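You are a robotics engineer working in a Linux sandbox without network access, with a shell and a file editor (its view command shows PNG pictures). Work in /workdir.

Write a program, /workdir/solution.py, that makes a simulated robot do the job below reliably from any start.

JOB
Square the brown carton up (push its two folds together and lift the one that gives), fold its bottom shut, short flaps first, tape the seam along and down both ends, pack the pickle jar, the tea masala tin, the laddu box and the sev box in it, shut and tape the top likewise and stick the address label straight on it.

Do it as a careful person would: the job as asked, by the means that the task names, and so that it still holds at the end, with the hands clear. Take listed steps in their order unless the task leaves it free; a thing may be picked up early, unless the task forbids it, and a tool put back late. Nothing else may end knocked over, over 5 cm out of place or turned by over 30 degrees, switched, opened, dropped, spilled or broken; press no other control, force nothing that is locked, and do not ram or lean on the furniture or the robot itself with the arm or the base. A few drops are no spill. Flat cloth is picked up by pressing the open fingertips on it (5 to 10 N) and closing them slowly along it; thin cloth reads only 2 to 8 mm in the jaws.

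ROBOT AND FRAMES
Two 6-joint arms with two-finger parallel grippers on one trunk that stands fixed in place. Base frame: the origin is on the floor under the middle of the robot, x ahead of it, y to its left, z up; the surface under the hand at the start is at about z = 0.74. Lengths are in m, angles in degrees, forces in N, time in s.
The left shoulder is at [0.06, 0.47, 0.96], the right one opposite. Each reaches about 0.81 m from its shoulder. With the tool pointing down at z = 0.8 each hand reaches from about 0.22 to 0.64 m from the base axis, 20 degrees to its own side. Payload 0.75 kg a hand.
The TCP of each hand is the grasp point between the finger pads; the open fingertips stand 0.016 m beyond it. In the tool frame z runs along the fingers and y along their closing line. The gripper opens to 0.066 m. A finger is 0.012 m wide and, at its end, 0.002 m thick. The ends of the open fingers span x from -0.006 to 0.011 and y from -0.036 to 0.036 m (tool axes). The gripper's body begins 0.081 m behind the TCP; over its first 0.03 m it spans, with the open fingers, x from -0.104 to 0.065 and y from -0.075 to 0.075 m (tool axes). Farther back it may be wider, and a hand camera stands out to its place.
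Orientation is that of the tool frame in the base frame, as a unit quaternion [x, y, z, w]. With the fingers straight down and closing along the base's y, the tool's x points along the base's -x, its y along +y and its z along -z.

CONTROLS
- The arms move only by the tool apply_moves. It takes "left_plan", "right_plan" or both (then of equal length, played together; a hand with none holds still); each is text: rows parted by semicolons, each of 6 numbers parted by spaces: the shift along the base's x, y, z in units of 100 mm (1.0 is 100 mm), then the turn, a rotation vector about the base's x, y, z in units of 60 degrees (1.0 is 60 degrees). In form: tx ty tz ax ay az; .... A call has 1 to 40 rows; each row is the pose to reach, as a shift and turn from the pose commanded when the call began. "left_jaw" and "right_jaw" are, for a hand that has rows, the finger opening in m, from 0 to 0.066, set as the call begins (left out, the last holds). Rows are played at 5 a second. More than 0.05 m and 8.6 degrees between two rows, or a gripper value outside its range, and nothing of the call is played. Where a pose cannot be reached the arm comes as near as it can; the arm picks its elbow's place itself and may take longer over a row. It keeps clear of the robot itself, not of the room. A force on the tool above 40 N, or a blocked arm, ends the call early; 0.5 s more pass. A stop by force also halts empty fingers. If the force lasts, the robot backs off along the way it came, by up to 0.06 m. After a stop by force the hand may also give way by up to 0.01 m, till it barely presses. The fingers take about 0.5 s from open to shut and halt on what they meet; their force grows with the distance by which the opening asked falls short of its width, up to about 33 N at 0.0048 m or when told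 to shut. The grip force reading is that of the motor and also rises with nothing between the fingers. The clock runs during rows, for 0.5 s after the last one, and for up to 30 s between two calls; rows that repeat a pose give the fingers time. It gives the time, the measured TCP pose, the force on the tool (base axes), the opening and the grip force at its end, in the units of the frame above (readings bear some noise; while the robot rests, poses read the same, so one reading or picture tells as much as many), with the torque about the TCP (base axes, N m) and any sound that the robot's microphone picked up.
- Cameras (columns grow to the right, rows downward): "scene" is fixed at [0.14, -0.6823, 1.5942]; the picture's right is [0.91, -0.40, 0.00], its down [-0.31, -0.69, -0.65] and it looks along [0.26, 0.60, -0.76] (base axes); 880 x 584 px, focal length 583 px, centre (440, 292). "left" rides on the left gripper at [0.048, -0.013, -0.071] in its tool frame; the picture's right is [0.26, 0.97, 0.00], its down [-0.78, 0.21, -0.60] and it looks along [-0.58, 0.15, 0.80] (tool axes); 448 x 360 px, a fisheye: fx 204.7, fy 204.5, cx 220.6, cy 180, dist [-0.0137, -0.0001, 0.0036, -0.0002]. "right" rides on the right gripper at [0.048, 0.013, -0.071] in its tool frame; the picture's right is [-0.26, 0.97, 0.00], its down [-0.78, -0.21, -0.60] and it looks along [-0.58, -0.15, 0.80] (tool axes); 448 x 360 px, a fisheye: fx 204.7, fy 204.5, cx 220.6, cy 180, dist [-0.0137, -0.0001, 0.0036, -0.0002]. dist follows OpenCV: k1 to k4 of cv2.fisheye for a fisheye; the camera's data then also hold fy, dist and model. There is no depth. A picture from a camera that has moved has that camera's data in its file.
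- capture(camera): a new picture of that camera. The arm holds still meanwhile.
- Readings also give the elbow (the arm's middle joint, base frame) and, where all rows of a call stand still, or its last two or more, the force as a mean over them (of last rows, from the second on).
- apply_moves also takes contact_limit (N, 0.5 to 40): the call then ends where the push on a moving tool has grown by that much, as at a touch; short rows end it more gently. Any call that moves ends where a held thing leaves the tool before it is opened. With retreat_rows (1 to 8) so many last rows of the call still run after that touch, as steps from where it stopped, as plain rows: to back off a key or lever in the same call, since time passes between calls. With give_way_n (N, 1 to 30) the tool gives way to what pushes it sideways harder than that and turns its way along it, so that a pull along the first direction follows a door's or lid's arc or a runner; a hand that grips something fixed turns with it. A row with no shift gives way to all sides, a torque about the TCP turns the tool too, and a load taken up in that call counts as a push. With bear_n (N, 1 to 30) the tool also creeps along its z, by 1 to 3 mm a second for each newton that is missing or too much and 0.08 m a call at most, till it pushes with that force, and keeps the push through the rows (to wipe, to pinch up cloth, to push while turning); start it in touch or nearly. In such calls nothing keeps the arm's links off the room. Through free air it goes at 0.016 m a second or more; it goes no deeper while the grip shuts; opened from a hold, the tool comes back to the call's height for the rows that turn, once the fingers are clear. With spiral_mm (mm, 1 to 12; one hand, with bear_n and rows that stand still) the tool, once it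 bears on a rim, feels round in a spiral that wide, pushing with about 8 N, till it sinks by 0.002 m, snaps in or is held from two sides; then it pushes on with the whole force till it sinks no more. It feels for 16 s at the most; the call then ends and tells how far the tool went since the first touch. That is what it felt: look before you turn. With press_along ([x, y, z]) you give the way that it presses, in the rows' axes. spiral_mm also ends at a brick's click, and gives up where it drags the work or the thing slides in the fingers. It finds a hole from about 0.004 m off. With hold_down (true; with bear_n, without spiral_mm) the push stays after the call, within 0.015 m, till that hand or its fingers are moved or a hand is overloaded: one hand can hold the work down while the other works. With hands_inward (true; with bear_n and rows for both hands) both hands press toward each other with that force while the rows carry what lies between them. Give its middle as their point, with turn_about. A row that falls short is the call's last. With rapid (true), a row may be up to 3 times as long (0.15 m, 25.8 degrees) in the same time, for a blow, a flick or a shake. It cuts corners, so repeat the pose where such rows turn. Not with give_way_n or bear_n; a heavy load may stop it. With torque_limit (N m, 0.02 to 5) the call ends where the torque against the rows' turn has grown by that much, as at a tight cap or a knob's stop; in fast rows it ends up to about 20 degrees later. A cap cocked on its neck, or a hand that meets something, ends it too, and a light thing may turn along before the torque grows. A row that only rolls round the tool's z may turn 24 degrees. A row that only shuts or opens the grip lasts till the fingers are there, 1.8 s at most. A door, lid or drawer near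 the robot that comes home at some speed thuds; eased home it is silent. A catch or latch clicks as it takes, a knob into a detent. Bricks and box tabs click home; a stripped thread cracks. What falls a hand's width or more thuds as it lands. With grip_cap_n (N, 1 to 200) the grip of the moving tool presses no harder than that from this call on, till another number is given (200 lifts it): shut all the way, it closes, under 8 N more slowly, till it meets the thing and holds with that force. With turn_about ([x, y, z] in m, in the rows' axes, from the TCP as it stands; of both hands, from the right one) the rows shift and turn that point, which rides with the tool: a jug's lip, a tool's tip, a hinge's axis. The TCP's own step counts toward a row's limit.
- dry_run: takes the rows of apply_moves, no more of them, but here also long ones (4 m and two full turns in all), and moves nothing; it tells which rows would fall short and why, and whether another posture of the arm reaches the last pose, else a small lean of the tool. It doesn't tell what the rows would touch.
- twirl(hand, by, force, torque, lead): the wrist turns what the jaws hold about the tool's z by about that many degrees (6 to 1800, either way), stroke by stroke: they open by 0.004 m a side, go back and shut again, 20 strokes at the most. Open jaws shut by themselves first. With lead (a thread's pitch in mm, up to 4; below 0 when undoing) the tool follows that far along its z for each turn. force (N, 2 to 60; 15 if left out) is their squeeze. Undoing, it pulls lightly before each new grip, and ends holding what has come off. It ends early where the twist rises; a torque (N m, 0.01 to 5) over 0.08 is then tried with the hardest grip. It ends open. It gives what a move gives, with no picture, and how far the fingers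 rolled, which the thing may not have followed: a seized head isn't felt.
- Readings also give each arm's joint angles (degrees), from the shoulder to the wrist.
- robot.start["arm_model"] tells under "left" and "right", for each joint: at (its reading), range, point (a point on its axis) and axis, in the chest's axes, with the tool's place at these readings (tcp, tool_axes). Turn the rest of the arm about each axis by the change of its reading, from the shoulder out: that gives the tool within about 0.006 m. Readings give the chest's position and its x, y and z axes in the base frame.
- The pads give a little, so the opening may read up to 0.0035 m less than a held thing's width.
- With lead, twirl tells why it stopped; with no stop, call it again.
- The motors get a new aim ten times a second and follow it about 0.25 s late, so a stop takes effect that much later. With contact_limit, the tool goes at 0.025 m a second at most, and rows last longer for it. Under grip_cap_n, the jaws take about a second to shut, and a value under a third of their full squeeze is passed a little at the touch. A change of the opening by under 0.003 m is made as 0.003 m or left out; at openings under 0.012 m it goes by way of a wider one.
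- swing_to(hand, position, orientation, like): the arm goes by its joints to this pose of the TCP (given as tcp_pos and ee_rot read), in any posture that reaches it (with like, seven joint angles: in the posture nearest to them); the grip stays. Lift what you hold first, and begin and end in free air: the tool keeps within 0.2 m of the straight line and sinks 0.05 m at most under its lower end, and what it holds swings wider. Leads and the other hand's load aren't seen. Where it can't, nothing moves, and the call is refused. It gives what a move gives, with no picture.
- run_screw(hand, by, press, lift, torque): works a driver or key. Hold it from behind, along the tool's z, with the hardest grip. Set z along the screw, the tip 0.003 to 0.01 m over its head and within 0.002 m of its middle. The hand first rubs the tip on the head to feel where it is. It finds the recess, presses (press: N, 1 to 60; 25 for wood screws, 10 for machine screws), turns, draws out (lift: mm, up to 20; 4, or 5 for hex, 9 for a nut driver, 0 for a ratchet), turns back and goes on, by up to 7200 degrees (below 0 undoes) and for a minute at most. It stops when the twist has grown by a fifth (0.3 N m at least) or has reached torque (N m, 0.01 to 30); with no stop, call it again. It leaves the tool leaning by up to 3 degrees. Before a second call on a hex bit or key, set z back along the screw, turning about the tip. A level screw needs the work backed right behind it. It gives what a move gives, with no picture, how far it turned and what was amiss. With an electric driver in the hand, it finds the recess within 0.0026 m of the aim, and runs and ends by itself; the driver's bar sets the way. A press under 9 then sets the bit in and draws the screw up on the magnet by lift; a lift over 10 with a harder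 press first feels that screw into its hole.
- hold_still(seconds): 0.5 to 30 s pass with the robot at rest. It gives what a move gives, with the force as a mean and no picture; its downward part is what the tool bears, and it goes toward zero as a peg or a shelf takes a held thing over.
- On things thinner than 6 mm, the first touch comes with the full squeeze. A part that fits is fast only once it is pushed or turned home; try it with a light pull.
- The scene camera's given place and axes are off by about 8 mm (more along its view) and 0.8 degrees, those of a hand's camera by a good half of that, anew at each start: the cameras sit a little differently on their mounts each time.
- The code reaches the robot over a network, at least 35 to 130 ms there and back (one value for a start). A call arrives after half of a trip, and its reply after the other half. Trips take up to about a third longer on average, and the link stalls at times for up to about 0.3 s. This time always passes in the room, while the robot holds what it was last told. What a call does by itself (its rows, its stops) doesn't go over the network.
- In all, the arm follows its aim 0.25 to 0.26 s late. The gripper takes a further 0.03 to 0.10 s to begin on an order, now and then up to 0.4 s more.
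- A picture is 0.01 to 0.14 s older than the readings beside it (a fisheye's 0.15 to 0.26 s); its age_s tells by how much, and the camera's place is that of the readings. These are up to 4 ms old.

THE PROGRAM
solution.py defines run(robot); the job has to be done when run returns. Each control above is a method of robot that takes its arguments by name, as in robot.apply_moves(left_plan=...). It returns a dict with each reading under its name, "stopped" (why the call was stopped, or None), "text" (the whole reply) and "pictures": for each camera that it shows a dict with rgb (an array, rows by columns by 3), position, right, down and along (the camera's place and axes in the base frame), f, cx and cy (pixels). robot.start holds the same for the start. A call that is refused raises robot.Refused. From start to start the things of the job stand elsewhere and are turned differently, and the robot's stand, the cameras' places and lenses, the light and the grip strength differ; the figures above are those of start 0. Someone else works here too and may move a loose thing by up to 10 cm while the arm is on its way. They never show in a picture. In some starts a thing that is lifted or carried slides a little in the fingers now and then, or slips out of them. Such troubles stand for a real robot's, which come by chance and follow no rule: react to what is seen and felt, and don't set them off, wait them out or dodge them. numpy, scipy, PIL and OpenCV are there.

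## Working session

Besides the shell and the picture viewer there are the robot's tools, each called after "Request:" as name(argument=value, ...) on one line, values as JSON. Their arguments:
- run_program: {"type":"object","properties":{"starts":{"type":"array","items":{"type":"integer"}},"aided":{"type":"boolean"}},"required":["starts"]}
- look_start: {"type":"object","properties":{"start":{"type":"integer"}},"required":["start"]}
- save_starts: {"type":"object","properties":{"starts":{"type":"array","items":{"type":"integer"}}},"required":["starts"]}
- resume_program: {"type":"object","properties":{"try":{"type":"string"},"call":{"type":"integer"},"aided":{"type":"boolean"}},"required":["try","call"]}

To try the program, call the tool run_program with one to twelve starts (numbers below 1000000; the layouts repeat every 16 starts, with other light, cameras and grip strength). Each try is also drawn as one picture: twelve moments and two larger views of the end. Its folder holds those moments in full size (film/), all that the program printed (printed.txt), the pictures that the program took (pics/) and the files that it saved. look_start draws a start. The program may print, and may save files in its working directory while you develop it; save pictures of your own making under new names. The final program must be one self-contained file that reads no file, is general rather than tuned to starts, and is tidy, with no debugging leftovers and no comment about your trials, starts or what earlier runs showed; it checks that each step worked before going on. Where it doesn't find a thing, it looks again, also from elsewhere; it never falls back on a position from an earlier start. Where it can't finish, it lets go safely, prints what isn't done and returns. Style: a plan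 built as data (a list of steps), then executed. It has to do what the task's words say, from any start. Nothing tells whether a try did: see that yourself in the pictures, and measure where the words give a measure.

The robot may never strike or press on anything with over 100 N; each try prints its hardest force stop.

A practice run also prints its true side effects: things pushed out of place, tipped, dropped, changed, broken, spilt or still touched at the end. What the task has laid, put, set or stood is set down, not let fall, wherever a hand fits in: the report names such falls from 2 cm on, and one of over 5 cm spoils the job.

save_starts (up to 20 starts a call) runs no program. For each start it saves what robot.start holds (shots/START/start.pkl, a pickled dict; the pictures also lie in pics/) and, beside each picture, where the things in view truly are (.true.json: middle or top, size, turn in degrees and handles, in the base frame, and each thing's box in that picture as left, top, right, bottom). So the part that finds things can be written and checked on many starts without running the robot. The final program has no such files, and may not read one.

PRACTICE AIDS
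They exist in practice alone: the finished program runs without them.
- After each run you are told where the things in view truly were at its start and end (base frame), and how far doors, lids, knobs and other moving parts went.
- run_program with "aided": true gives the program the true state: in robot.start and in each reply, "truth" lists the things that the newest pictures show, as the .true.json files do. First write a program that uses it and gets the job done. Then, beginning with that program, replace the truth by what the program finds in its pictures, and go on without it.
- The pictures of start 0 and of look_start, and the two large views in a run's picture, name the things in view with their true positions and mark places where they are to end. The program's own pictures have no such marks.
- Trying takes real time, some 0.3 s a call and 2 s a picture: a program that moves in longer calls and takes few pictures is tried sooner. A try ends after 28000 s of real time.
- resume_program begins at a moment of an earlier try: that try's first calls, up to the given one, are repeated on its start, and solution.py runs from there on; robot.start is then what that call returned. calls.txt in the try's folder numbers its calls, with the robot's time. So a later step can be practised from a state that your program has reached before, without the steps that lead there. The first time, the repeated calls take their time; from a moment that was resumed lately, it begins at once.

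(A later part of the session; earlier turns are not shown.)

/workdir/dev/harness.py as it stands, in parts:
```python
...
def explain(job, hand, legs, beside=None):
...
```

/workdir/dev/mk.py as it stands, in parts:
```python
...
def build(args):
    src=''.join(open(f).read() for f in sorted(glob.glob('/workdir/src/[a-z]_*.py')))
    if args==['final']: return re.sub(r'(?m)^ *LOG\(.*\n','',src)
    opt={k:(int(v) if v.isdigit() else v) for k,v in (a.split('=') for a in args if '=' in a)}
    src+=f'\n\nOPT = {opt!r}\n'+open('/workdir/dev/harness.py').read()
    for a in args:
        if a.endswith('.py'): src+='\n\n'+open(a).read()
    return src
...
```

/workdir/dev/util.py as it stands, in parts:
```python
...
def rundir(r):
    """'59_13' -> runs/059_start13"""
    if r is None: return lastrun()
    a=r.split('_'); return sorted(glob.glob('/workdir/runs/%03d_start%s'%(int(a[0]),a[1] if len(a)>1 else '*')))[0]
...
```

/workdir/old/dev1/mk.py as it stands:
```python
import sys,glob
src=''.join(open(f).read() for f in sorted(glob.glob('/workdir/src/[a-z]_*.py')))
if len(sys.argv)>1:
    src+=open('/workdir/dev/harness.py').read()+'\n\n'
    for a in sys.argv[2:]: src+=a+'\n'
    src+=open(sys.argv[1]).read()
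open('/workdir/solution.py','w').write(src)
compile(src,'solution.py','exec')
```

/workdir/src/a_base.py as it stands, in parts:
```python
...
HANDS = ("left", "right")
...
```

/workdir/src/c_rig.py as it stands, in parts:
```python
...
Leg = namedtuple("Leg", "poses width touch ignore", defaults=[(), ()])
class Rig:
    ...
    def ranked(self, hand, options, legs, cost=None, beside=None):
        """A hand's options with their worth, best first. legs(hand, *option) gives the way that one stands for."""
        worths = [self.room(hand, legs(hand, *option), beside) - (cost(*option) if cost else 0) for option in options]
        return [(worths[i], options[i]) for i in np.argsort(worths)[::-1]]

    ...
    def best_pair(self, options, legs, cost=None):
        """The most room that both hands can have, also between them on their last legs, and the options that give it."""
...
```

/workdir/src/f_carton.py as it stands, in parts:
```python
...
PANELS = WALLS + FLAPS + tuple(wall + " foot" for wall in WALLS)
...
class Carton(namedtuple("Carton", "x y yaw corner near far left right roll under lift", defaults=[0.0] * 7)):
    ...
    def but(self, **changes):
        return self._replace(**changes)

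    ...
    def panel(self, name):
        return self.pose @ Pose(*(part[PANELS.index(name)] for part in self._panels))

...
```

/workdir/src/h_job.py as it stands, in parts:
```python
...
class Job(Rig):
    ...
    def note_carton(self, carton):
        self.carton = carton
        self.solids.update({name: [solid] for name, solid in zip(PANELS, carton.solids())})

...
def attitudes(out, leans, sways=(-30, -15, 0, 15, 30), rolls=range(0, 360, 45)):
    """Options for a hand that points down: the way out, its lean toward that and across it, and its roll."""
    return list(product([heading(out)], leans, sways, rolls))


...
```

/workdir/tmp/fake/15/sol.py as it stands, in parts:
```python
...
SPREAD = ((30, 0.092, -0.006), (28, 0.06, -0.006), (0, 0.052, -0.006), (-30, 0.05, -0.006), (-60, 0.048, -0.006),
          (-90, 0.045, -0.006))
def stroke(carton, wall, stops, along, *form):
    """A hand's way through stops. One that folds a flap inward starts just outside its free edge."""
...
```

```bash
cd /workdir; cat src/l_tape.py; cat dev/mk.py; cat dev/harness.py | head -150
```

```text
# ---------------------------------------------------------------- taping

# The gun's frame lies on its roller's axis, x toward its nose. In the hand its nose sinks till its tail finds a rest.
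GUN_GRIP = tool(vec(-0.19, 0.034, -0.004), turn(Y, -48) @ -Z, -Y)
SUNK_GRIP = GUN_GRIP.turned(Y, -5).shifted(-0.003 * Z)
GUN_MIDDLE = vec(-0.14, 0.05, 0)
GUN_BALLS = np.array([(0, 0, z, 0.014) for z in (-0.014, 0.014)] + [(-0.037, 0.005, z, 0.022) for z in (-0.008, 0.008)]
                     + [(-0.11 + 0.028 * c, 0.06 + 0.028 * s, 0, 0.031) for c, s in map(cos_sin, range(0, 360, 60))]
                     + [(x, 0.005, -0.015, 0.018) for x in (-0.07, -0.1, -0.13, -0.16)]
                     + [(x, 0.034, 0, 0.017) for x in (-0.18, -0.215, -0.25, -0.284)])

# Where the roller is sent, along the seam and above the hinges, and the gun's lean. What lies inside the carton gives the push.
TO_FIRST_END = ((0.14, -0.042, -12),)
UP_FIRST_END = ((0.12, -0.042, -12), (0.078, -0.042, -12), (0.078, -0.049, -12), (0.078, 0.0, -12), (0.122, -0.008, -10))
ONTO_SEAM = ((0.125, 0.024, -3), (0.092, 0.024, 3), (0.09, -0.008, 4), (0.04, -0.008, 6))
ALONG_SEAM = ((0.0, -0.008, 8), (-0.05, -0.009, 10), (-0.1, -0.009, 12))
ROUND_LAST_EDGE = ((-0.1, 0.026, 20), (-0.12, 0.026, 45), (-0.138, 0.018, 60), (-0.135, -0.011, 65), (-0.106, -0.011, 65),
                   (-0.096, 0.005, 65), (-0.135, -0.002, 65))
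DOWN_LAST_END = ((-0.135, -0.02, 65), (-0.096, -0.02, 65), (-0.096, -0.042, 65))
CUT = ((-0.098, -0.045, 52), (-0.098, -0.048, 42), (-0.1, -0.05, 34), (-0.15, -0.05, 42))


def gun_way(carton, stops, grip):
    poses = []
    for x, z, lean in stops:
        nose = turn(Y, -lean) @ -Z
        poses.append(carton.top @ Pose((x, 0, z), np.column_stack([nose, np.cross(-Y, nose), -Y])) @ grip)
    return poses


def pressing(carton, x, y, heights, *form):
    """A hand's way down onto a point of the carton's top."""
    return [tips_at(carton.top @ vec(x, y, z), attitude(*form)) for z in heights]


def bring_to_tape(job):
    """Carries the carton to where the gun can be led over its whole seam and down both ends."""
    start = job.carton
    stops = TO_FIRST_END + ONTO_SEAM[::3] + ALONG_SEAM[2:] + ROUND_LAST_EDGE[1:3] + DOWN_LAST_END[::2] + CUT[2:]

    def worth(carton):
        room = min(job.carton_room(carton), AMPLE)
        if room > 0:
            job.note_carton(carton)
            job.note_let_go("right")
            room = min(room, job.room("right", [Leg([job.places[GUN] @ GUN_GRIP], 0.05, ignore=(GUN, "table"))]))
            job.load["right"] = np.c_[SUNK_GRIP.inv() @ GUN_BALLS[:, :3], GUN_BALLS[:, 3]]
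            room = min(room, job.room("right", [Leg(gun_way(carton, stops, SUNK_GRIP), 0.022, ignore=PANELS + (GUN,))]))
        return min(room, 0.015) - 0.05 * np.hypot(carton.x - 0.375, carton.y + 0.06)
    end = max((start.but(x=x, y=y, yaw=yaw, left=0.0, right=0.0) for x, y, yaw in product(
        np.arange(0.33, 0.43, 0.015), np.arange(-0.11, 0.04, 0.02), range(-50, -19, 6))), key=worth)
    LOG('  station', np.round(end[:3], 3), round(worth(end), 4))
    job.note_let_go("right")
    job.note_carton(start)
    carry(job, end)


def take_gun(job):
    place = job.find(GUN)
    grip = place @ GUN_GRIP
    job.travel(right=grip.shifted(0.07 * Z), jaws={"right": 0.05}, rest=2)
    place = job.confirm(GUN)
    grip = place @ GUN_GRIP
    job.move(right=grip.shifted(0.03 * Z), rest=1)
    job.move(right=grip, speed=0.05, rest=1)
    job.move(jaws={"right": 0.0}, rest=5, free=False)
    if not 0.017 < job.width("right") < 0.027:
        raise Failure("the gun's handle was missed")
    job.homes.setdefault(GUN, place)
    job.note_held("right", GUN, SUNK_GRIP, GUN_BALLS)
    job.move(right=grip.shifted(0.07 * Z), speed=0.06, rest=2)


def gun_in_hand(job):
    """The tool's pose in the frame of the gun that it holds, as its camera shows it."""
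    expected = job.pose("right") @ job.held["right"][1].inv()
    pose, quality = find_held(job.view("right"), GUN, expected, GUN_GRIP.p, vec(0.008, 0.002, 0.006, 0.02, 0.06, 0.01))
    if job.width("right") < 0.015:
        raise Failure("the gun has slipped out of the hand")
    if quality > 0.4:
        job.note_held("right", GUN, pose.inv() @ job.pose("right"), GUN_BALLS)
    LOG('  grip', (GUN_GRIP.to(job.held["right"][1]) * np.repeat([1000, 57.3], 3)).round(1), round(quality, 2), job.width("right"))
    return job.held["right"][1]


def put_gun_back(job):
    """Lays the gun where it was found, and takes it up again if it comes to lie elsewhere."""
    home = job.homes[GUN]
    for _ in range(3):
        if "right" not in job.held:
            take_gun(job)
        job.travel(right=(home @ GUN_GRIP).shifted(0.06 * Z), speed=0.15, spin=30, rest=2)
        grip = home @ Pose((gun_in_hand(job).p[0], *GUN_GRIP.p[1:]), GUN_GRIP.R)
        job.move(right=grip.shifted(0.03 * Z), speed=0.05, rest=1)
        with suppress(Slipped):
            job.move(right=grip, speed=0.025, rest=1, free=False)
        job.move(jaws={"right": 0.055}, rest=3)
        job.note_let_go("right")
        job.move(right=grip.shifted(0.08 * Z), rest=2)
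        place, quality = find_thing([job.view("right")], GUN, home)
        job.note_thing(GUN, place if quality > 0.4 else job.find(GUN))
        place = job.places[GUN]
        if np.linalg.norm(place @ GUN_MIDDLE - home @ GUN_MIDDLE) < 0.02 and place.gap(home)[1] < 10:
            return job.homes.pop(GUN)
    raise Failure("the gun won't lie where it did")


def tape_seam(job):
    """Lays one strip up one end, along the seam and down the other end, while the left hand holds the carton."""
    carton = job.carton
    shut = carton.shut()

    def lead(stops, free=False):
        job.move(right=gun_way(carton, stops, job.held["right"][1]), speed=0.05, spin=20, rest=1, free=free)

    def sweep(stops):
        return job.sweep("right", Leg(gun_way(carton, stops, job.held["right"][1]), 0.022))
    take_gun(job)
    job.travel(right=gun_way(carton, TO_FIRST_END, gun_in_hand(job))[0], speed=0.15, spin=30, rest=2)
    gun_in_hand(job)

    def hold(hand, x, *form):
        return [Leg(pressing(carton, x, 0, (0.075, 0.03, 0.0), *form), 0.066, PANELS, FLAPS)]
    forms = attitudes(-carton.top.R[:, 0], (20, 30, 40, 50), [0], (0, 180))
    x, *form = job.choose("left", [(x, *form) for x in (-0.01, -0.03) for form in forms], hold,
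                          beside=sweep(UP_FIRST_END[-2:] + ONTO_SEAM))
    holding = pressing(carton, x, 0, (0.075, 0.03, -0.012), *form)
    job.travel(left=holding[0], jaws={"left": 0.066}, rest=1)
    job.move(left=holding[1:], speed=0.05, rest=1, free=False)
    job.note_carton(shut)
    lead(TO_FIRST_END, free=True)
    lead(UP_FIRST_END)
    lead(ONTO_SEAM)

    def anchor(hand, x, *form):
        down = pressing(carton, x, 0.052, [0.006], *form)[0]
        return [Leg([down.ahead(-0.05), down], 0.04, PANELS)]
    forms = product(carton.yaw + np.arange(60, 121, 15), (25, 35, 45, 55), [0], (0, 180))
    x, *form = job.choose("left", [(x, *form) for form in forms for x in (-0.04, 0.0, 0.04)], anchor,
                          beside=sweep(ONTO_SEAM[-1:] + ALONG_SEAM + ROUND_LAST_EDGE[1::2] + CUT[2:3]))
    anchoring = anchor("left", x, *form)[0].poses
    job.move(left=holding[1], speed=0.06)
    job.travel(left=anchoring[0], jaws={"left": 0.04}, speed=0.15)
    job.move(left=[anchoring[1].shifted(0.006 * Z), anchoring[1].shifted(-0.016 * Z)], speed=0.05, rest=1, free=False)
    for stops in (ALONG_SEAM, ROUND_LAST_EDGE, DOWN_LAST_END, CUT):
        lead(stops)
    job.move(left=anchoring[::-1], speed=0.06)
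    job.park("left")
    job.back_off("right")
    put_gun_back(job)
    job.look(shut)
    bare = bare_spots(job)
    if len(bare) > min(job.attempt, 2) or any(abs(spot) < 0.15 for spot in bare):
        job.note_carton(carton.but(x=job.carton.x, y=job.carton.y, yaw=job.carton.yaw))
        raise Failure("the tape has gaps")


def tape_contrast(view, carton, spot):
    """How clearly a picture shows tape at a distance from the seam's middle; NaN if it doesn't show the spot."""
    down = max(abs(spot) - LENGTH / 2 - BOARD, 0)
    middle = carton.top @ vec(spot - np.sign(spot) * down, 0, BOARD / 2 - down)
    along, across, up = carton.top.R.T
    along, normal = (up, np.sign(spot) * along) if down else (along, up)
    offsets = np.array([(-0.038, -0.032), (-0.016, -0.01), (0.01, 0.016), (0.032, 0.038)])
    pixels = view.project(middle + offsets[..., None, None] * across + np.outer((-0.003, 0, 0.003), along))
    if unit(view.pose.p - middle) @ normal < 0.3 or not view.shows(pixels).all():
        return np.nan
    red, _, blue = (sample(view.rgb[..., i].astype(float), pixels).mean((1, 2)) for i in range(3))
    if blue[[0, 3]].max() > 215:
        return np.nan
    changes = [min(values[1] - values[0], values[2] - values[3]) for values in (np.log(red / (blue + 1)), np.log(blue + 1))]
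    return max(changes)


def bare_spots(job):
    """The places along the seam and down the ends where pictures show card and none shows tape."""
    carton = job.carton
    views = job.views + [job.peek(hand, carton.top @ vec(end * 0.109, 0, -0.02), carton.yaw + swing, 38, 0.2)
                         for hand, end, swing in (("left", -1, -15), ("right", 1, 140))]
    half = np.r_[np.arange(0.009, 0.1, 0.018), 0.121, 0.139, 0.158]
    contrasts = {spot: np.fmax.reduce([tape_contrast(view, carton, spot) for view in views]) for spot in np.r_[-half[::-1], half]}
    LOG('  tape', np.round(list(contrasts.values()), 2))
    return [spot for spot, contrast in contrasts.items() if contrast < 0.06]
# mk.py final | mk.py [key=value ...] [file.py]   (keys: try, call, last, truth, once)
import sys,glob,re
def build(args):
    src=''.join(open(f).read() for f in sorted(glob.glob('/workdir/src/[a-z]_*.py')))
    if args==['final']: return re.sub(r'(?m)^ *LOG\(.*\n','',src)
    opt={k:(int(v) if v.isdigit() else v) for k,v in (a.split('=') for a in args if '=' in a)}
    src+=f'\n\nOPT = {opt!r}\n'+open('/workdir/dev/harness.py').read()
    for a in args:
        if a.endswith('.py'): src+='\n\n'+open(a).read()
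    return src
if __name__=='__main__':
    src=build(sys.argv[1:]); compile(src,'solution.py','exec'); open('/workdir/solution.py','w').write(src)


# ================= dev harness (not in the final program)
import pickle, json, time, traceback, os, sys
np.set_printoptions(precision=4, suppress=True, linewidth=200)
OPT = globals().get('OPT', {})
FAKE = globals().get('FAKE')


class Spy:
    def __init__(self, robot):
        self._r, self.start, self.Refused = robot, robot.start, robot.Refused
        self.n = OPT.get('call', 0); self.last = robot.start
        self.truth = {t['name']: t for t in robot.start.get('truth', [])}; self.fresh = []
        self.f = open('log.pkl', 'wb'); self.tag = ''

    def __getattr__(self, name):
        def call(**kw):
            self.n += 1
            r = getattr(self._r, name)(**kw)
            if 'time_s' in r and 'left_tcp_pos' in r: self.last = r
            self.fresh = r.get('truth', []) or []
            for t in self.fresh: self.truth[t['name']] = t
            pickle.dump(dict(n=self.n, name=name, kw=kw, reply={k: v for k, v in r.items() if k != 'pictures'}, tag=self.tag,
                             state={k: v for k, v in self.last.items() if k not in ('pictures', 'text', 'truth', 'arm_model')}), self.f)
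            self.f.flush()
            if r.get('stopped'): LOG(f'  [{self.n}] stopped:', r['stopped'])
            if r.get('heard'): LOG(f'  [{self.n}] heard', r['heard'])
            return r
        return call


_logf = None


def LOG(*a):
    global _logf
    if _logf is None: _logf = open('log.txt', 'w')
    print(' '.join(str(x) for x in a).replace('np.float64', '').replace('np.int64', '').replace('0000000001', '').replace('00000', ''), file=_logf, flush=True)


def _plain(o):
    if isinstance(o, Carton): return {'__carton__': [float(x) for x in o]}
    if isinstance(o, dict): return {k: _plain(v) for k, v in o.items()}
    if isinstance(o, (list, tuple)): return type(o)(_plain(v) for v in o)
    if hasattr(o, '__dict__') and type(o).__name__ in globals() and not isinstance(o, np.ndarray):
        d = {k: _plain(v) for k, v in o.__dict__.items() if k not in ('robot', 'state', 'colours', 'evidences', 'views')}
        return {'__cls__': type(o).__name__, **d, **({'evidences': {}} if isinstance(o, View) else {})}
    return o


def _live(o):
    if isinstance(o, dict):
        if '__carton__' in o: return Carton(*o['__carton__'])
        d = {k: _live(v) for k, v in o.items() if k != '__cls__'}
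        if '__cls__' in o:
            if 'cylinder' in d: d['rounding'] = d['half'][0] if d.pop('cylinder') else 0.0
            obj = object.__new__(globals()[o['__cls__']]); obj.__dict__.update(d); return obj
        return d
    if isinstance(o, (list, tuple)): return type(o)(_live(v) for v in o)
    return o


def keep(kind, n, **things):
    if FAKE: return
    os.makedirs('v', exist_ok=True); pickle.dump(_plain(things), open(f'v/{n:04d}_{kind}.pkl', 'wb'))


_oldview = Rig.view


def _view(self, camera):
    v = _oldview(self, camera); v.n = self.robot.n; v.camera = camera
    v.truth = list(self.robot.fresh)
    if not FAKE:
        os.makedirs('v', exist_ok=True); pickle.dump(_plain(v), open(f'v/{self.robot.n:04d}_{camera}.pkl', 'wb'))
    return v


Rig.view = _view


def true_carton(T, guess):
    """Carton in the canonical frame nearest to guess, from a truth list; also the tilt that it can't express."""
    T = {t['name'].replace('brown carton', '').strip(): t for t in T if 'brown carton' in t['name']}
    th = T['left wall']['now'] if 'left wall' in T else 180 - T['back wall']['now'] if 'back wall' in T else None
    if th is None: return None, 0
    c, s = cos_sin(th)
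    W = {'front': vec(-0.07 * c, 0.07 * s + 0.002, 0), 'back': vec(0.07 * c, -0.07 * s - 0.002, 0),
         'left': vec(-0.105 - 0.002 * s, -0.002 * c, 0), 'right': vec(0.105 + 0.002 * s, 0.002 * c, 0)}
    out = []
    for n, t in T.items():
        w = n.split()
        if n == '': out.append((W['front'], t['centre']))
        elif w[-1] == 'wall': out.append((W[w[0]], t['centre']))
        elif w[-1] == 'flap': out.append((W[w[0]] + Z * (0.048 if w[0] in ('front', 'back') else 0.044) * (1 if w[1] == 'top' else -1), t['pivot']))
    if len(out) < 4: return None, 0
    a, b = np.array([o[0] for o in out]), np.array([o[1] for o in out])
    R = Rotation.align_vectors(b - b.mean(0), a - a.mean(0))[0].as_matrix(); p = b.mean(0) - R @ a.mean(0)
    if guess.under > 45: end, names = 'top', ('back', 'front', 'left', 'right'); th = 180 - th
    else: end, names = 'bottom', ('front', 'back', 'left', 'right'); R = R @ turn(X, 180)
    roll = np.degrees(np.arctan2(R[2, 1], R[2, 2])); snapped = 90.0 * round(roll / 90)
    flaps = [T.get(f'{n} {end} flap', {}).get('now', g) for n, g in zip(names, guess[4:8])]
    return Carton(p[0], p[1], heading(R[:, 0]), th, *flaps, snapped, guess.under), np.hypot(roll - snapped, np.degrees(R[2, 0]))


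def explain(job, hand, legs, beside=None):
    out = []
    for k, leg in enumerate(legs):
        angles, slack = job.ease(hand, leg.poses)
        spare = [joints_for(hand, p)[1] for p in leg.poses]
        out.append((slack, f'L{k} reach@{np.argmin(spare)}' if abs(min(spare) - 0.004 - slack) < 1e-9 else f'L{k} joints {angles.min(0).round()}..{angles.max(0).round()}'))
        balls = job.balls(hand, angles, leg.width)
        for name, solids in job.solids.items():
            if name in leg.ignore: continue
            f = FINGERS if name in leg.touch else 0
            for s in solids:
                d = s.distance(balls[:, f:, :3]) - balls[:, f:, 3]; i, j = np.unravel_index(d.argmin(), d.shape)
                out.append((d.min(), f'L{k}@{i} ball{j + f} {name}'))
        if beside is not None: out.append((apart(balls[:, None], beside).min() - 0.012, f'L{k} other arm'))
    d, text = min(out)
    return f'<{d * 1000:.0f} {text}>' if d < 0.006 else ''


def fmt(c): return '(%.0f %.0f %.1f th%.1f n%.0f f%.0f l%.0f r%.0f R%.0f)' % (c.x * 1000, c.y * 1000, *c[2:9])


_track = track_carton


def track_carton(views, *guesses):
    if FAKE: return guesses[0], 1.0
    t0 = time.time(); c, q = _track(views, *guesses)
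    T = {t['name']: t for v in views for t in v.truth}
    t, tilt = true_carton(list(T.values()), guesses[0]) if T else (None, 0)
    keep('track', views[-1].n, views=[f'{v.n:04d}_{v.camera}' for v in views], guesses=list(guesses), truth=t, found=c)
    LOG(f'  track [{views[-1].n}] {fmt(c)} q{q:.2f} {time.time() - t0:.1f}s' + (f' true {fmt(t)}' + (f' tilt {tilt:.0f}' if tilt > 2 else '') if t else ''))
    if t and OPT.get('truth') and (q < 0.55 or (np.abs(np.array(c[:9]) - t[:9]) > (0.012, 0.012, 3, 4, 15, 15, 15, 15, 1)).any()):
        LOG('    -> truth used'); return t, 1.0
    return c, q


def true_thing(T, name):
    t = {t['name']: t for t in T}.get('red tape gun' if name == GUN else name)
    if t is None: return None
    P = flat_pose(*t['centre'][:2], t['yaw'] + (90 if name == LABEL else 0), THINGS[name].level)
    return P @ Pose((0.141, -0.05, 0)) if name == GUN else P


_find = find_thing
```

```bash
cd /workdir; V=vantage W=260 dev/lg 69 | tail -40; cat runs/069_start1/calls.txt | tail -22 | cut -c1-200; ls runs/069_start1 runs/069_start1/v | head -60
```

```text
   mv 169 ('r', [1, 1, 2, 0, 0, 0], [2, 3, 0])
   mv 170 ('l', [2, 2, -1, 1, 0, 1], [-3, 3, -3]) ('r', [3, 0, -2, -1, 0, 0], [1, 1, -3])
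  track [172] (403 -42 -27.2 th90.0 n90 f90 l90 r90 R0) q0.45 0.2s true (401 -46 -28.0 th90.0 n90 f90 l90 r90 R0)
  choose tip_over 0.0167 [((0.0167), (55, 40, -1), ''), ((0.0173), (55, 35, 1), '')]
   mv 173 ('l', [-2, -1, -3, 1, -1, 0], [0, 4, 1]) ('r', [-5, 1, -2, 0, 2, 1], [4, 0, -1])
   mv 174 ('l', [1, 3, -1, 0, 0, 0], [0, -1, 1]) ('r', [-1, -1, -4, 0, 0, 0], [1, 0, 1])
   mv 175 ('l', [-12, -2, 0, 0, 1, 0], [-10, 13, 4]) ('r', [13, -9, 5, 0, -1, -2], [14, -3, -2])
   mv 176 ('l', [7, 12, -1, 3, 3, 2], [-8, 16, 3]) ('r', [11, -12, 3, -2, 0, 0], [0, -12, 7])
   mv 177 ('l', [0, -1, 3, 1, 2, 1], [7, -4, -2]) ('r', [3, 0, 2, -1, 0, 1], [6, 3, -2])
   mv 178 ('l', [1, 0, 1, 0, 0, 0], [7, -3, -1]) ('r', [1, 0, 3, 0, 0, 0], [-4, -1, 0])
   mv 179 ('l', [-1, -3, 1, 1, 0, -1], [4, -4, 2]) ('r', [-1, 1, -3, -1, 0, 1], [4, 1, 1])
  track [181] (439 -2 -90.9 th90.0 n0 f1 l2 r-3 R90) q0.56 0.4s true (440 -7 -91.7 th90.0 n1 f1 l-0 r-0 R90)
== 9 stand it on its bottom [181] sim 400 real 63
  choose stand_up 0.0095 [((0.0095), (40, 1, -0.015), ''), ((0.0104), (-40, -1, 0), '')]
  choose carry 0.0095 [((0.0095), (40, 1, -0.015), ''), ((0.0104), (-40, -1, 0), '')]
   mv 182 ('l', [2, 3, 4, 1, -1, 0], [-2, 3, 2]) ('r', [3, 0, 4, 0, -1, 0], [0, -3, 1])
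   mv 183 ('l', [-1, 0, -1, 0, 0, 0], [-1, 2, 2]) ('r', [-1, -2, -1, 0, 0, 0], [-2, -3, 1])
   mv 184 ('l', [0, 0, 0, 0, 0, 0], [-1, 3, 2]) ('r', [-2, 0, 0, 0, 0, 0], [-1, -3, 1])
   mv 185 ('l', [1, -1, 0, 0, 0, 0], [-1, 3, 1]) ('r', [2, 0, 0, 0, 0, 0], [-2, -4, 2])
   mv 186 ('l', [1, 0, -3, 1, 0, 0], [-5, 4, 0]) ('r', [2, 1, 3, 0, 0, 0], [-4, -3, 4])
   mv 187 ('l', [1, 0, -3, 1, 0, 1], [-2, 3, 0]) ('r', [1, 0, 0, -1, 0, -1], [-1, -2, 0])
   mv 188 ('l', [0, -1, -4, 1, 0, 1], [-5, 5, 0]) ('r', [2, 0, 0, -1, 0, -1], [0, 0, -2])
   mv 189 ('l', [1, -1, 0, 0, 0, -1], [-2, 1, 0]) ('r', [-3, 0, 0, 0, 0, 1], [3, 3, 0])
  track [191] (379 10 -90.2 th90.1 n1 f3 l-2 r1 R0) q0.53 0.4s true (378 5 -90.8 th90.0 n1 f1 l1 r0 R0)
== 10 spread the short flaps [191] sim 425 real 109
  choose push_flaps 0.018 [((0.018), (0.0, (89.88797626765802), 30, 0, 180), ''), ((0.0181), (0.0, (-90.11202373234198), 30, 0, 180), '')]
   mv 192 ('l', [-1, 0, 0, 0, 0, 0], [-4, 4, 0]) ('r', [3, -1, -2, 0, 1, 0], [-3, -3, -1])
   mv 193 ('l', [-3, -2, 7, -1, 0, -1], [2, -3, 5]) ('r', [-3, 3, 6, 1, 0, 0], [2, 2, 5])
   mv 195 ('l', [-2, -1, 2, 0, 0, 0], [0, 0, -3]) ('r', [-3, 0, -1, 0, 0, 0], [0, 0, -2])
   mv 196 ('l', [2, -1, 1, 1, -1, 0], [0, 0, -2]) ('r', [3, 4, 4, -1, -1, 0], [-1, 1, -2])
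  track [198] (378 10 -90.1 th89.9 n-1 f2 l-46 r-48 R0) q0.65 0.4s true (378 4 -90.9 th90.0 n1 f1 l-48 r-50 R0)
== 11 spread the long flaps [198] sim 438 real 133
  choose push_flaps 0.0077 [((0.0136), (-0.02, (-0.08642876768894565), 10, 30, 0), ''), ((0.0179), (0.0, (179.91357123231106), 30, 15, 0), '')]
   mv 199 ('l', [-1, 1, -6, 1, 0, 0], [2, 0, 1]) ('r', [-4, -2, -6, -2, 1, 0], [-2, -3, -1])
   mv 200 ('l', [-7, -6, 10, -1, 0, -2], [-15, 10, 9]) ('r', [11, -2, 14, 0, -2, 1], [6, 2, 9])
   mv 202 ('l', [2, 3, -1, 0, 0, 0], [0, 0, -2]) ('r', [2, -2, 2, 0, 0, 0], [2, 4, 0])
   mv 203 ('l', [-1, -2, 5, 0, 0, -1], [2, -3, 0]) ('r', [0, 2, 0, -2, 1, -1], [2, 4, 0])
  track [205] (392 -9 -115.2 th90.7 n-45 f-16 l-48 r-47 R0) q0.70 0.5s true (393 -15 -115.8 th90.0 n-47 f-17 l-48 r-49 R0)
!! [205] attempt 0 Failure("the flaps don't stay spread") [('spread_flaps', 1591)]
STOPPED at 11 spread the long flaps
185 412.4 s apply_moves
186 417.3 s apply_moves
187 418.9 s apply_moves
188 420.2 s apply_moves
189 424.6 s apply_moves
190 424.7 s capture
191 424.9 s capture
192 428.3 s apply_moves
193 431.3 s apply_moves
194 433.9 s hold_still
195 435.6 s apply_moves
196 438.4 s apply_moves
197 438.5 s capture
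198 438.7 s capture
199 445.5 s apply_moves
200 448.3 s apply_moves
201 450.9 s hold_still
202 452.6 s apply_moves
203 458.0 s apply_moves
204 458.1 s capture
205 458.2 s capture
206 458.8 s capture
runs/069_start1:
calls.txt
film
film.png
log.pkl
log.txt
pics
printed.txt
solution.py
state_166.pkl
state_181.pkl
state_191.pkl
state_198.pkl
v

runs/069_start1/v:
0171_left.pkl
0172_right.pkl
0172_track.pkl
0180_left.pkl
0181_right.pkl
0181_track.pkl
0190_left.pkl
0191_right.pkl
0191_track.pkl
0197_left.pkl
0198_right.pkl
0198_track.pkl
0204_left.pkl
0205_right.pkl
0205_track.pkl
0206_scene.pkl
```

```bash
cd /workdir; sed -n 150,300p dev/harness.py; cat dev/fake.py; cat dev/allfake.sh
```

```text
_find = find_thing


def find_thing(views, name, near=None):
    if FAKE: return (near or true_thing(FAKE['world'], name)), 1.0
    t0 = time.time(); P, q = _find(views, name, near)
    t = true_thing([t for v in views for t in v.truth], name)
    keep('find' + name[:3], views[-1].n, views=[f'{v.n:04d}_{v.camera}' for v in views], name=name, near=near, truth=t, found=P)
    LOG(f'  find [{views[-1].n}] {name} {(P.p[:2] * 1000).round(0)} {heading(P.R[:, 0]):.1f} q{q:.2f} {time.time() - t0:.1f}s'
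        + (f' err {((P.p - t.p)[:2] * 1000).round(0)} {wrap(heading(P.R[:, 0]) - heading(t.R[:, 0]), 180):.1f}' if t else ''))
    if t and OPT.get('truth') and (P.gap(Pose(t.p, P.R))[0] > 0.012 or q < 0.45 or name not in (JAR, TIN) and abs(wrap(heading(P.R[:, 0]) - heading(t.R[:, 0]), 180)) > 5):
        return (t if near is None or t.gap(near)[1] < 90 else t @ Pose(R=turn(Z, 180))), 1.0
    return P, q


def true_gun(T, G0):
    t = {t['name']: t for t in T}.get('red tape gun')
    if t is None or not t.get('handles'): return None
    h, c = np.array(t['handles'][0]), np.array(t['centre']); d = G0.R.T @ (c - h)
    R = G0.R @ turn(Y, -np.degrees(np.arctan2(d[2], d[0]))); R = R @ turn(Z, heading(R.T @ (c - h)) - 10.25)
    return Pose((h + c) / 2 - R @ vec(-0.188, 0.0415, 0), R)


_held = find_held


def find_held(view, name, expected, pivot, spread):
    if FAKE: return expected, 1.0
    P, q = _held(view, name, expected, pivot, spread); t = true_gun(view.truth, expected) if name == GUN else None
    keep('held' + name[:3], view.n, views=[f'{view.n:04d}_{view.camera}'], name=name, expected=expected, spread=spread, truth=t, found=P)
    def six(Q): return (Pose().to(expected.inv() @ Q) * np.repeat([1000, 57.3], 3)).round(0)
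    LOG(f'  held [{view.n}] {name} {six(P)} q{q:.2f}' + (f' true {six(t)}' if t else ''))
    return (t, 1.0) if t and OPT.get('truth') else (P, q)


_move = Rig.move


def _spied(self, *a, **k):
    try: _move(self, *a, **k)
    finally:
        if OPT.get('spy') and not FAKE and self.robot.n >= OPT.get('spy') and self.carton is not None:
            v = self.view('scene'); t, tilt = true_carton(v.truth, self.carton); text = fmt(t) + f' tilt {tilt:.0f}' if t else ''
            if t and self.held.get('right', [0])[0] == GUN:
                E = self.pose('right') @ self.held['right'][1].inv(); g = true_gun(v.truth, E)
                for name, P in (('told', self.goal('right') @ self.held['right'][1].inv()), ('true', g)):
                    if P is not None:
                        P = (t.top if name == 'true' else self.carton.top).inv() @ P
                        text += f' {name} {(P.p * 1000).round(0)} lean {np.degrees(np.arctan2(P.R[0, 0], -P.R[2, 0])):.0f}'
            LOG(f'     spy [{v.n}]', text)


Rig.move = _spied


def run(robot):
    robot = Spy(robot); first = 0; t0 = time.time()
    if 'call' in OPT:
        S = _live(pickle.load(open(f'/workdir/runs/{OPT["try"]}/state_{OPT["call"]}.pkl', 'rb')))
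        job, first = S['job'], S['index']; job.robot, job.state = robot, robot.start
        for k, v in Job(robot if FAKE else type('R', (), dict(start={**robot.start, 'pictures': S.get('pictures') or pickle.load(open('/workdir/shots/0/start.pkl', 'rb'))['pictures']}))).__dict__.items(): job.__dict__.setdefault(k, v)
    else:
        job = Job(robot)
    for index in range(first, OPT.get('last', len(PLAN) - 1) + 1):
        words, step, *arguments = PLAN[index]; robot.tag = words
        LOG(f'== {index} {words} [{robot.n}] sim {robot.last["time_s"]:.0f} real {time.time() - t0:.0f}')
        if FAKE and FAKE['before'](job, index): continue
        if not FAKE: pickle.dump(_plain(dict(job=job, index=index)), open(f'state_{robot.n}.pkl', 'wb'))

        def logged(job, *arguments):
            try: step(job, *arguments)
            except Exception as e:
                LOG(f'!! [{robot.n}] attempt {job.attempt}', repr(e), [(f.name, f.lineno) for f in traceback.extract_tb(e.__traceback__)[1:]])
                if OPT.get('once') or FAKE: raise SystemError from e
                raise
        try: trouble = carry_out(job, logged, *arguments)
        except SystemError as e:
            trouble = e
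            if not isinstance(e.__cause__, (Failure, robot.Refused)): LOG(traceback.format_exc())
            if not FAKE: job.view('scene')
        if trouble:
            LOG('STOPPED at', index, words)
            if not FAKE and not OPT.get('once'): give_up(job, trouble, index)
            return
    if not FAKE: pickle.dump(_plain(dict(job=job, index=index + 1)), open(f'state_{robot.n}.pkl', 'wb'))
    LOG(f'== END [{robot.n}] sim {robot.last["time_s"]:.0f} real {time.time() - t0:.0f}')
    if 'after' in globals(): after(job)
# fake.py LAYOUT [last]: runs the plan against an ideal kinematic robot, perception = expectation
import sys,os,pickle,numpy as np
from scipy.spatial.transform import Rotation
sys.path.insert(0,'/workdir/dev')
from mk import build
from lay2 import world
def fake(n,last=99):
    os.makedirs(f'/workdir/tmp/fake/{n}',exist_ok=True); os.chdir(f'/workdir/tmp/fake/{n}')
    T=world(n)
    if 'red tape gun' not in T: T['red tape gun']=dict(centre=[0.46,T['address label']['centre'][1]+0.17,0.769],yaw=-2)
    if 'address label' not in T: T['address label']=dict(centre=[0.39,T['red tape gun']['centre'][1]-0.17,0.815],yaw=-95)
    for k,t in T.items(): t['name']=k
    def before(job,index):
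        g['JOB']=job
        if index==0:
            c,_=g['true_carton'](list(T.values()),g['Carton'](0,0,0,2)); job.note_carton(c)
            from util import start_view
            job.edge=g['find_table_edge']([start_view(n,'scene',g)]); g['LOG']('flat',g['fmt'](c),'edge',job.edge.p,g['heading'](job.edge.R[:,0])); job.park('left','right'); return True
        f.grip={'pack':0.045,'tape':0.022}.get(g['PLAN'][index][0][:4],0.0026)
        if index>last: return True
    g={'__name__':'sol','FAKE':dict(world=list(T.values()),before=before)}
    src=build([]).replace('if not -0.007 < slack < 0.011 or','if 0 and').replace('job.look(folds.carton(88), folds','job.look(folds.carton(80), folds')
    open('sol.py','w').write(src); exec(compile(src,'sol.py','exec'),g)
    class Fake:
        class Refused(Exception): pass
        def __init__(s):
            s.start=pickle.load(open(f'/workdir/shots/{n}/start.pkl','rb')); s.pics=s.start['pictures']
            s.st={k:v for k,v in s.start.items() if k!='pictures'}; s.st['stopped']=None; s.st['text']=''; s.grip=0
        def apply_moves(s,**k):
            for h in ('left','right'):
                if h+'_jaw' in k: s.st[h+'_width']=k[h+'_jaw'] or (s.grip if h=='right' or s.grip!=0.022 else 0)
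                if h+'_plan' not in k: continue
                rows=np.array([r.split() for r in k[h+'_plan'].split(';')],float)/np.repeat([10,3/np.pi],3)
                P=getattr(s,h,g['Pose'](s.st[h+'_tcp_pos'],Rotation.from_quat(s.st[h+'_ee_rot']).as_matrix()))
                Q=P.nudged(rows[-1]); setattr(s,h,Q); q=g['joints_for'](h,Q)[0]
                q=q-sys._getframe(2).f_locals['rows'][-1][h][2]; Q=g['chain'](h,q)[2]
                s.st[h+'_tcp_pos']=list(Q.p); s.st[h+'_ee_rot']=list(Rotation.from_matrix(Q.R).as_quat()); s.st[h+'_joint angles']=list(np.insert(q,2,0))
            s.st['time_s']+=len(rows)/5+0.5
            return dict(s.st)
        def capture(s,camera): return dict(pictures={camera:s.pics[camera]})
        def hold_still(s,seconds): s.st['time_s']+=seconds; return dict(s.st)
    f=Fake(); g['run'](f); return g
if __name__=='__main__': fake(*map(int,sys.argv[1:]))
cd /workdir/dev
echo ${1:-0 1 2 3 4 5 6 7 8 9 10 11 12 13 14 15} | tr ' ' '\n' | OMP_NUM_THREADS=1 xargs -P2 -I{} python3 fake.py {}
for n in ${1:-0 1 2 3 4 5 6 7 8 9 10 11 12 13 14 15}; do echo "--- $n"; grep -B1 -A1 '!!' ../tmp/fake/$n/log.txt | grep -v " mv"| cut -c1-200; grep END ../tmp/fake/$n/log.txt; done
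```

View /workdir/runs/069_start1/film.png

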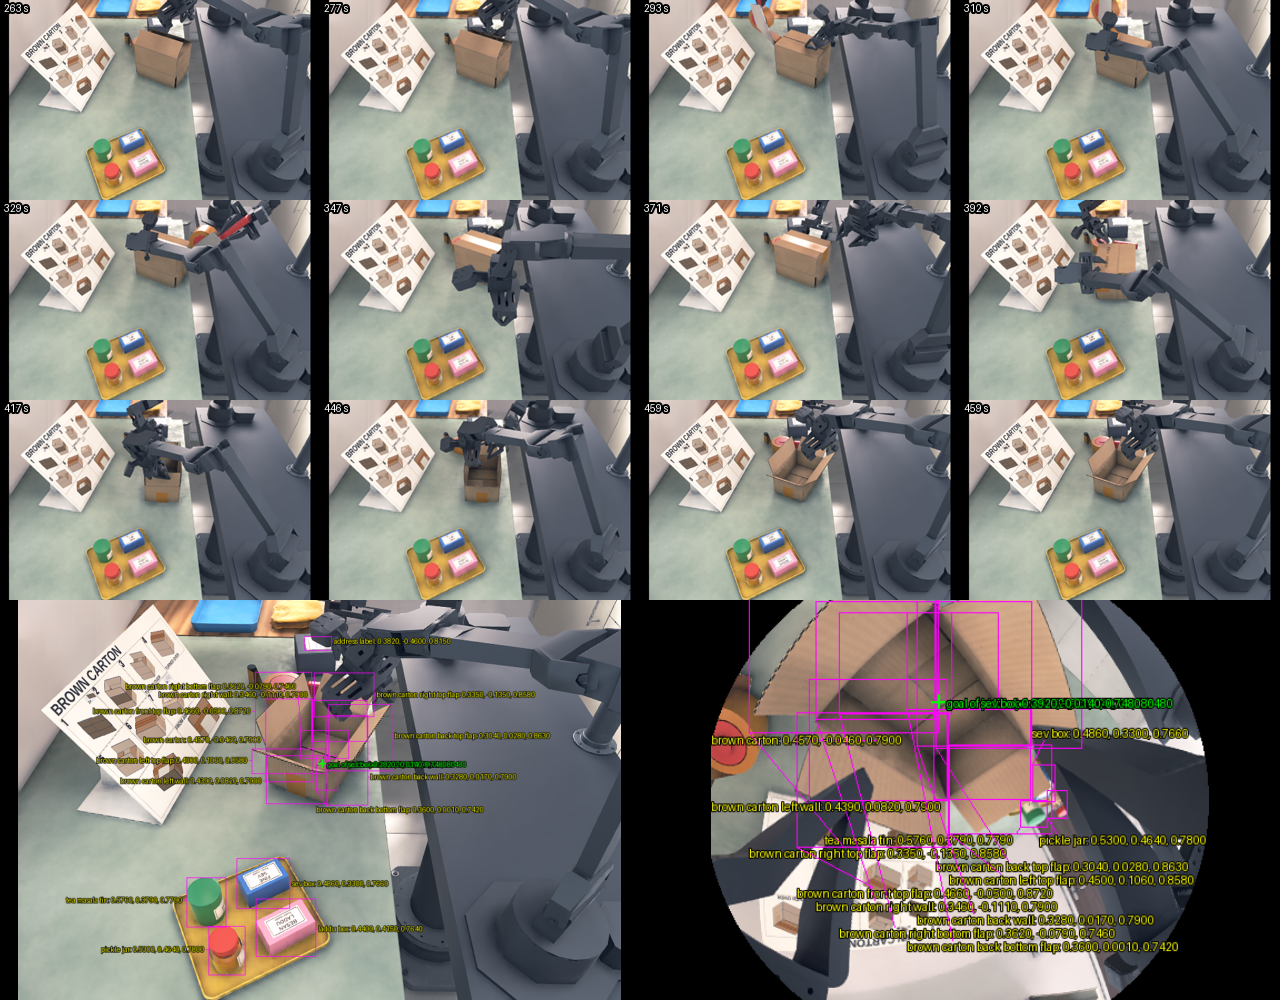

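```bash
cd /workdir; cat dev/util.py | head -60; cat dev/t_hug.py | head -30; cat dev/ed.py
```

```text
import sys,json,pickle,glob,os
sys.path.insert(0,'/workdir/src')
import numpy as np, cv2
from PIL import Image
np.set_printoptions(precision=4,suppress=True,linewidth=200)
def load_src(files=None):
    g={}
    for f in sorted(glob.glob('/workdir/src/[a-z]_*.py')):
        if files and os.path.basename(f)[0] not in files: continue
        exec(compile(open(f).read(),f,'exec'),g)
    g={k:v for k,v in g.items() if not k.startswith('__')}
    return g
def loadpic(path):
    d=json.load(open(path[:-4]+'.json')); d['rgb']=np.array(Image.open(path).convert('RGB')); return d
def truth(start):
    T={}
    for c in ['scene','left','right']:
        for t in json.load(open(f'/workdir/shots/{start}/pics/000_{c}.true.json'))['things']: T[t['name']]=t
    return T
def sheet(ims,cols,path,scale=1.0):
    ims=[np.array(Image.open(i).convert('RGB')) if isinstance(i,str) else i for i in ims]
    ims=[cv2.resize(i,None,fx=scale,fy=scale,interpolation=cv2.INTER_CUBIC if scale>1 else cv2.INTER_AREA) if scale!=1 else i for i in ims]
    h=max(i.shape[0] for i in ims); w=max(i.shape[1] for i in ims)
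    rows=(len(ims)+cols-1)//cols
    W=np.zeros((rows*h,cols*w,3),np.uint8)
    for k,i in enumerate(ims):
        if i.ndim==2: i=np.dstack([i]*3)
        W[k//cols*h:k//cols*h+i.shape[0],k%cols*w:k%cols*w+i.shape[1]]=i
    Image.fromarray(W).save(path)
def draw(view,segs,s=2,col=(0,255,0),im=None,pose=None):
    if im is None: im=cv2.resize(view.rgb,None,fx=s,fy=s,interpolation=cv2.INTER_CUBIC)
    for a,b in segs:
        P=np.linspace(a,b,12); q=(view.project(P,pose)+0.5)*s-0.5
        cv2.polylines(im,[np.round(np.clip(q,-1e4,1e4)*16).astype(np.int32)],False,col,1,cv2.LINE_AA,4)
    return im
def lastrun(k=1): return sorted(glob.glob('/workdir/runs/*'),key=lambda p:(int(os.path.basename(p).split('_')[0]),os.path.getmtime(p)))[-k]
def live(o,G):
    if isinstance(o,dict):
        if '__carton__' in o: return G['Carton'](*o['__carton__'])
        d={k:live(v,G) for k,v in o.items() if k!='__cls__'}
        if '__cls__' in o:
            if 'cylinder' in d: d['rounding'] = d['half'][0] if d.pop('cylinder') else 0.0
            obj=object.__new__(G[o['__cls__']]); obj.__dict__.update(d); return obj
        return d
    if isinstance(o,(list,tuple)): return type(o)(live(v,G) for v in o)
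    return o
def views(run,G):
    return {os.path.basename(f)[:-4]:live(pickle.load(open(f,'rb')),G) for f in sorted(glob.glob(run+'/v/*.pkl')) if f[:-4].split('_')[-1] in ('left','right','scene')}
def rundir(r):
    """'59_13' -> runs/059_start13"""
    if r is None: return lastrun()
    a=r.split('_'); return sorted(glob.glob('/workdir/runs/%03d_start%s'%(int(a[0]),a[1] if len(a)>1 else '*')))[0]
def getview(run,name,G): return live(pickle.load(open(f'{run}/v/{name}.pkl','rb')),G)
def cases(run,kind,G):
    for f in sorted(glob.glob(f'{run}/v/*_{kind}*.pkl')):
        c=live(pickle.load(open(f,'rb')),G); c['id']=os.path.basename(run).replace('start','')+'/'+os.path.basename(f)[:4]
        c['views']=[getview(run,v,G) for v in c['views']]; yield c

def overlay(view,solids,s=2,im=None,col=(0,255,0),G=None):
    if im is None:
from util import *
import mk
G={'__name__':'x'}; exec(mk.build([]),G); G['LOG']=lambda *a:None; globals().update({k:v for k,v in G.items() if not k.startswith('__')})
S=G['_live'](pickle.load(open('/workdir/runs/068_start1/state_166.pkl','rb'))); job=S['job']; job.state={h+'_width':0.066 for h in HANDS}
K=job.carton
for x,y,yaw in [(K.x,K.y,K.yaw),(0.36,-0.1,-26),(0.39,-0.11,-38),(0.39,-0.05,-28),(0.41,-0.03,-28),(0.345,-0.03,-32)]:
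    start=K.but(x=x,y=y,yaw=yaw); job.note_carton(start); end = lying_spot(job, start.but(roll=-90.0)); way = lifted(start, end, 0.008)
    def legs(hand, *option):
        return [Leg([hug(start, hand, *option, 0.008).ahead(-0.04), hug(start, hand, *option, 0)], 0.066, PANELS),
                Leg([hug(carton, hand, *option, -0.012) for carton in way[::2]], 0.066, ignore=PANELS)]
    print((x,y,yaw))
    for hand in HANDS:
        for w,o in job.ranked(hand,list(product((45,55,62),(15,25,35,45,55,65),(1,-1))),legs)[:(5 if hand=='left' else 2)]: print('   ',hand,round(w,4),o,explain(job,hand,legs(hand,*o)))
def sub(f,a,b,n=1):
    f=f if '/' in f else '/workdir/src/'+f
    s=open(f).read(); assert a in s,(f,a); open(f,'w').write(s.replace(a,b) if n==0 else s.replace(a,b,n))
```

```bash
cd /workdir/dev; cat > off.py <<'E'
from util import *
import mk
G={'__name__':'x'}; exec(mk.build([]),G); G['LOG']=lambda *a:None; globals().update({k:v for k,v in G.items() if not k.startswith('__')})
def state(run,n):
    job=G['_live'](pickle.load(open(rundir(run)+f'/state_{n}.pkl','rb')))['job']; job.state={h+'_width':0.066 for h in HANDS}; return job
E
cat > t_spread.py <<'E'
from off import *
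job=state('69_1',198); K=job.carton
SP=((14, 0.088, -0.006), (12, 0.06, -0.006))+SPREAD[2:]
for y in (0.01,-0.04):
  for walls in (('far','near'),('near','far')):
    carton=K.but(y=y); job.note_carton(carton); W=dict(zip(HANDS,walls)); moving=[w+' flap' for w in walls]
    def legs(hand,*option):
        way=stroke(carton,W[hand],SP,*option); return [Leg(way[:1],0.066),Leg(way,0.066,PANELS,moving)]
    print(y,walls)
    O={h:[(a,*f) for a in (-0.02,0,0.02) for f in attitudes(carton.panel(W[h]).R[:,1],(-10,0,10,20,30,40),[0],(0,180))] for h in HANDS}
    for h in HANDS:
        for w,o in job.ranked(h,O[h],legs)[:6]: print('   ',h,round(w,4),np.round(o,2),explain(job,h,legs(h,*o)))
    print(job.best_pair(O,legs))
E
python3 t_spread.py
```

```text
0.01 ('far', 'near')
    left -0.0005 [ -0.02  -0.09 -10.     0.     0.  ] <1 L1 reach@5>
    left -0.0022 [ -0.02  -0.09 -10.     0.   180.  ] <1 L1 reach@5>
    left -0.1033 [  0.02  -0.09 -10.     0.     0.  ] <-29 L1 reach@5>
    left -0.1033 [  0.02  -0.09 -10.     0.   180.  ] <-29 L1 reach@5>
    left -0.1096 [ 0.   -0.09  0.    0.    0.  ] <-39 L1 reach@5>
    left -0.1096 [  0.    -0.09   0.     0.   180.  ] <-39 L1 reach@5>
    right 0.0187 [ -0.02 179.91 -10.     0.   180.  ] 
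    right 0.0185 [ -0.02 179.91   0.     0.   180.  ] 
    right 0.0185 [  0.   179.91   0.     0.   180.  ] 
    right 0.0183 [ -0.02 179.91  10.     0.   180.  ] 
    right 0.0183 [  0.   179.91  10.     0.   180.  ] 
    right 0.0183 [  0.02 179.91  10.     0.   180.  ] Traceback (most recent call last):
  File "/workdir/dev/t_spread.py", line 13, in <module>
    print(job.best_pair(O,legs))
          ~~~~~~~~~~~~~^^^^^^^^
  File "<string>", line 499, in best_pair
ValueError: call stack is not deep enough
```

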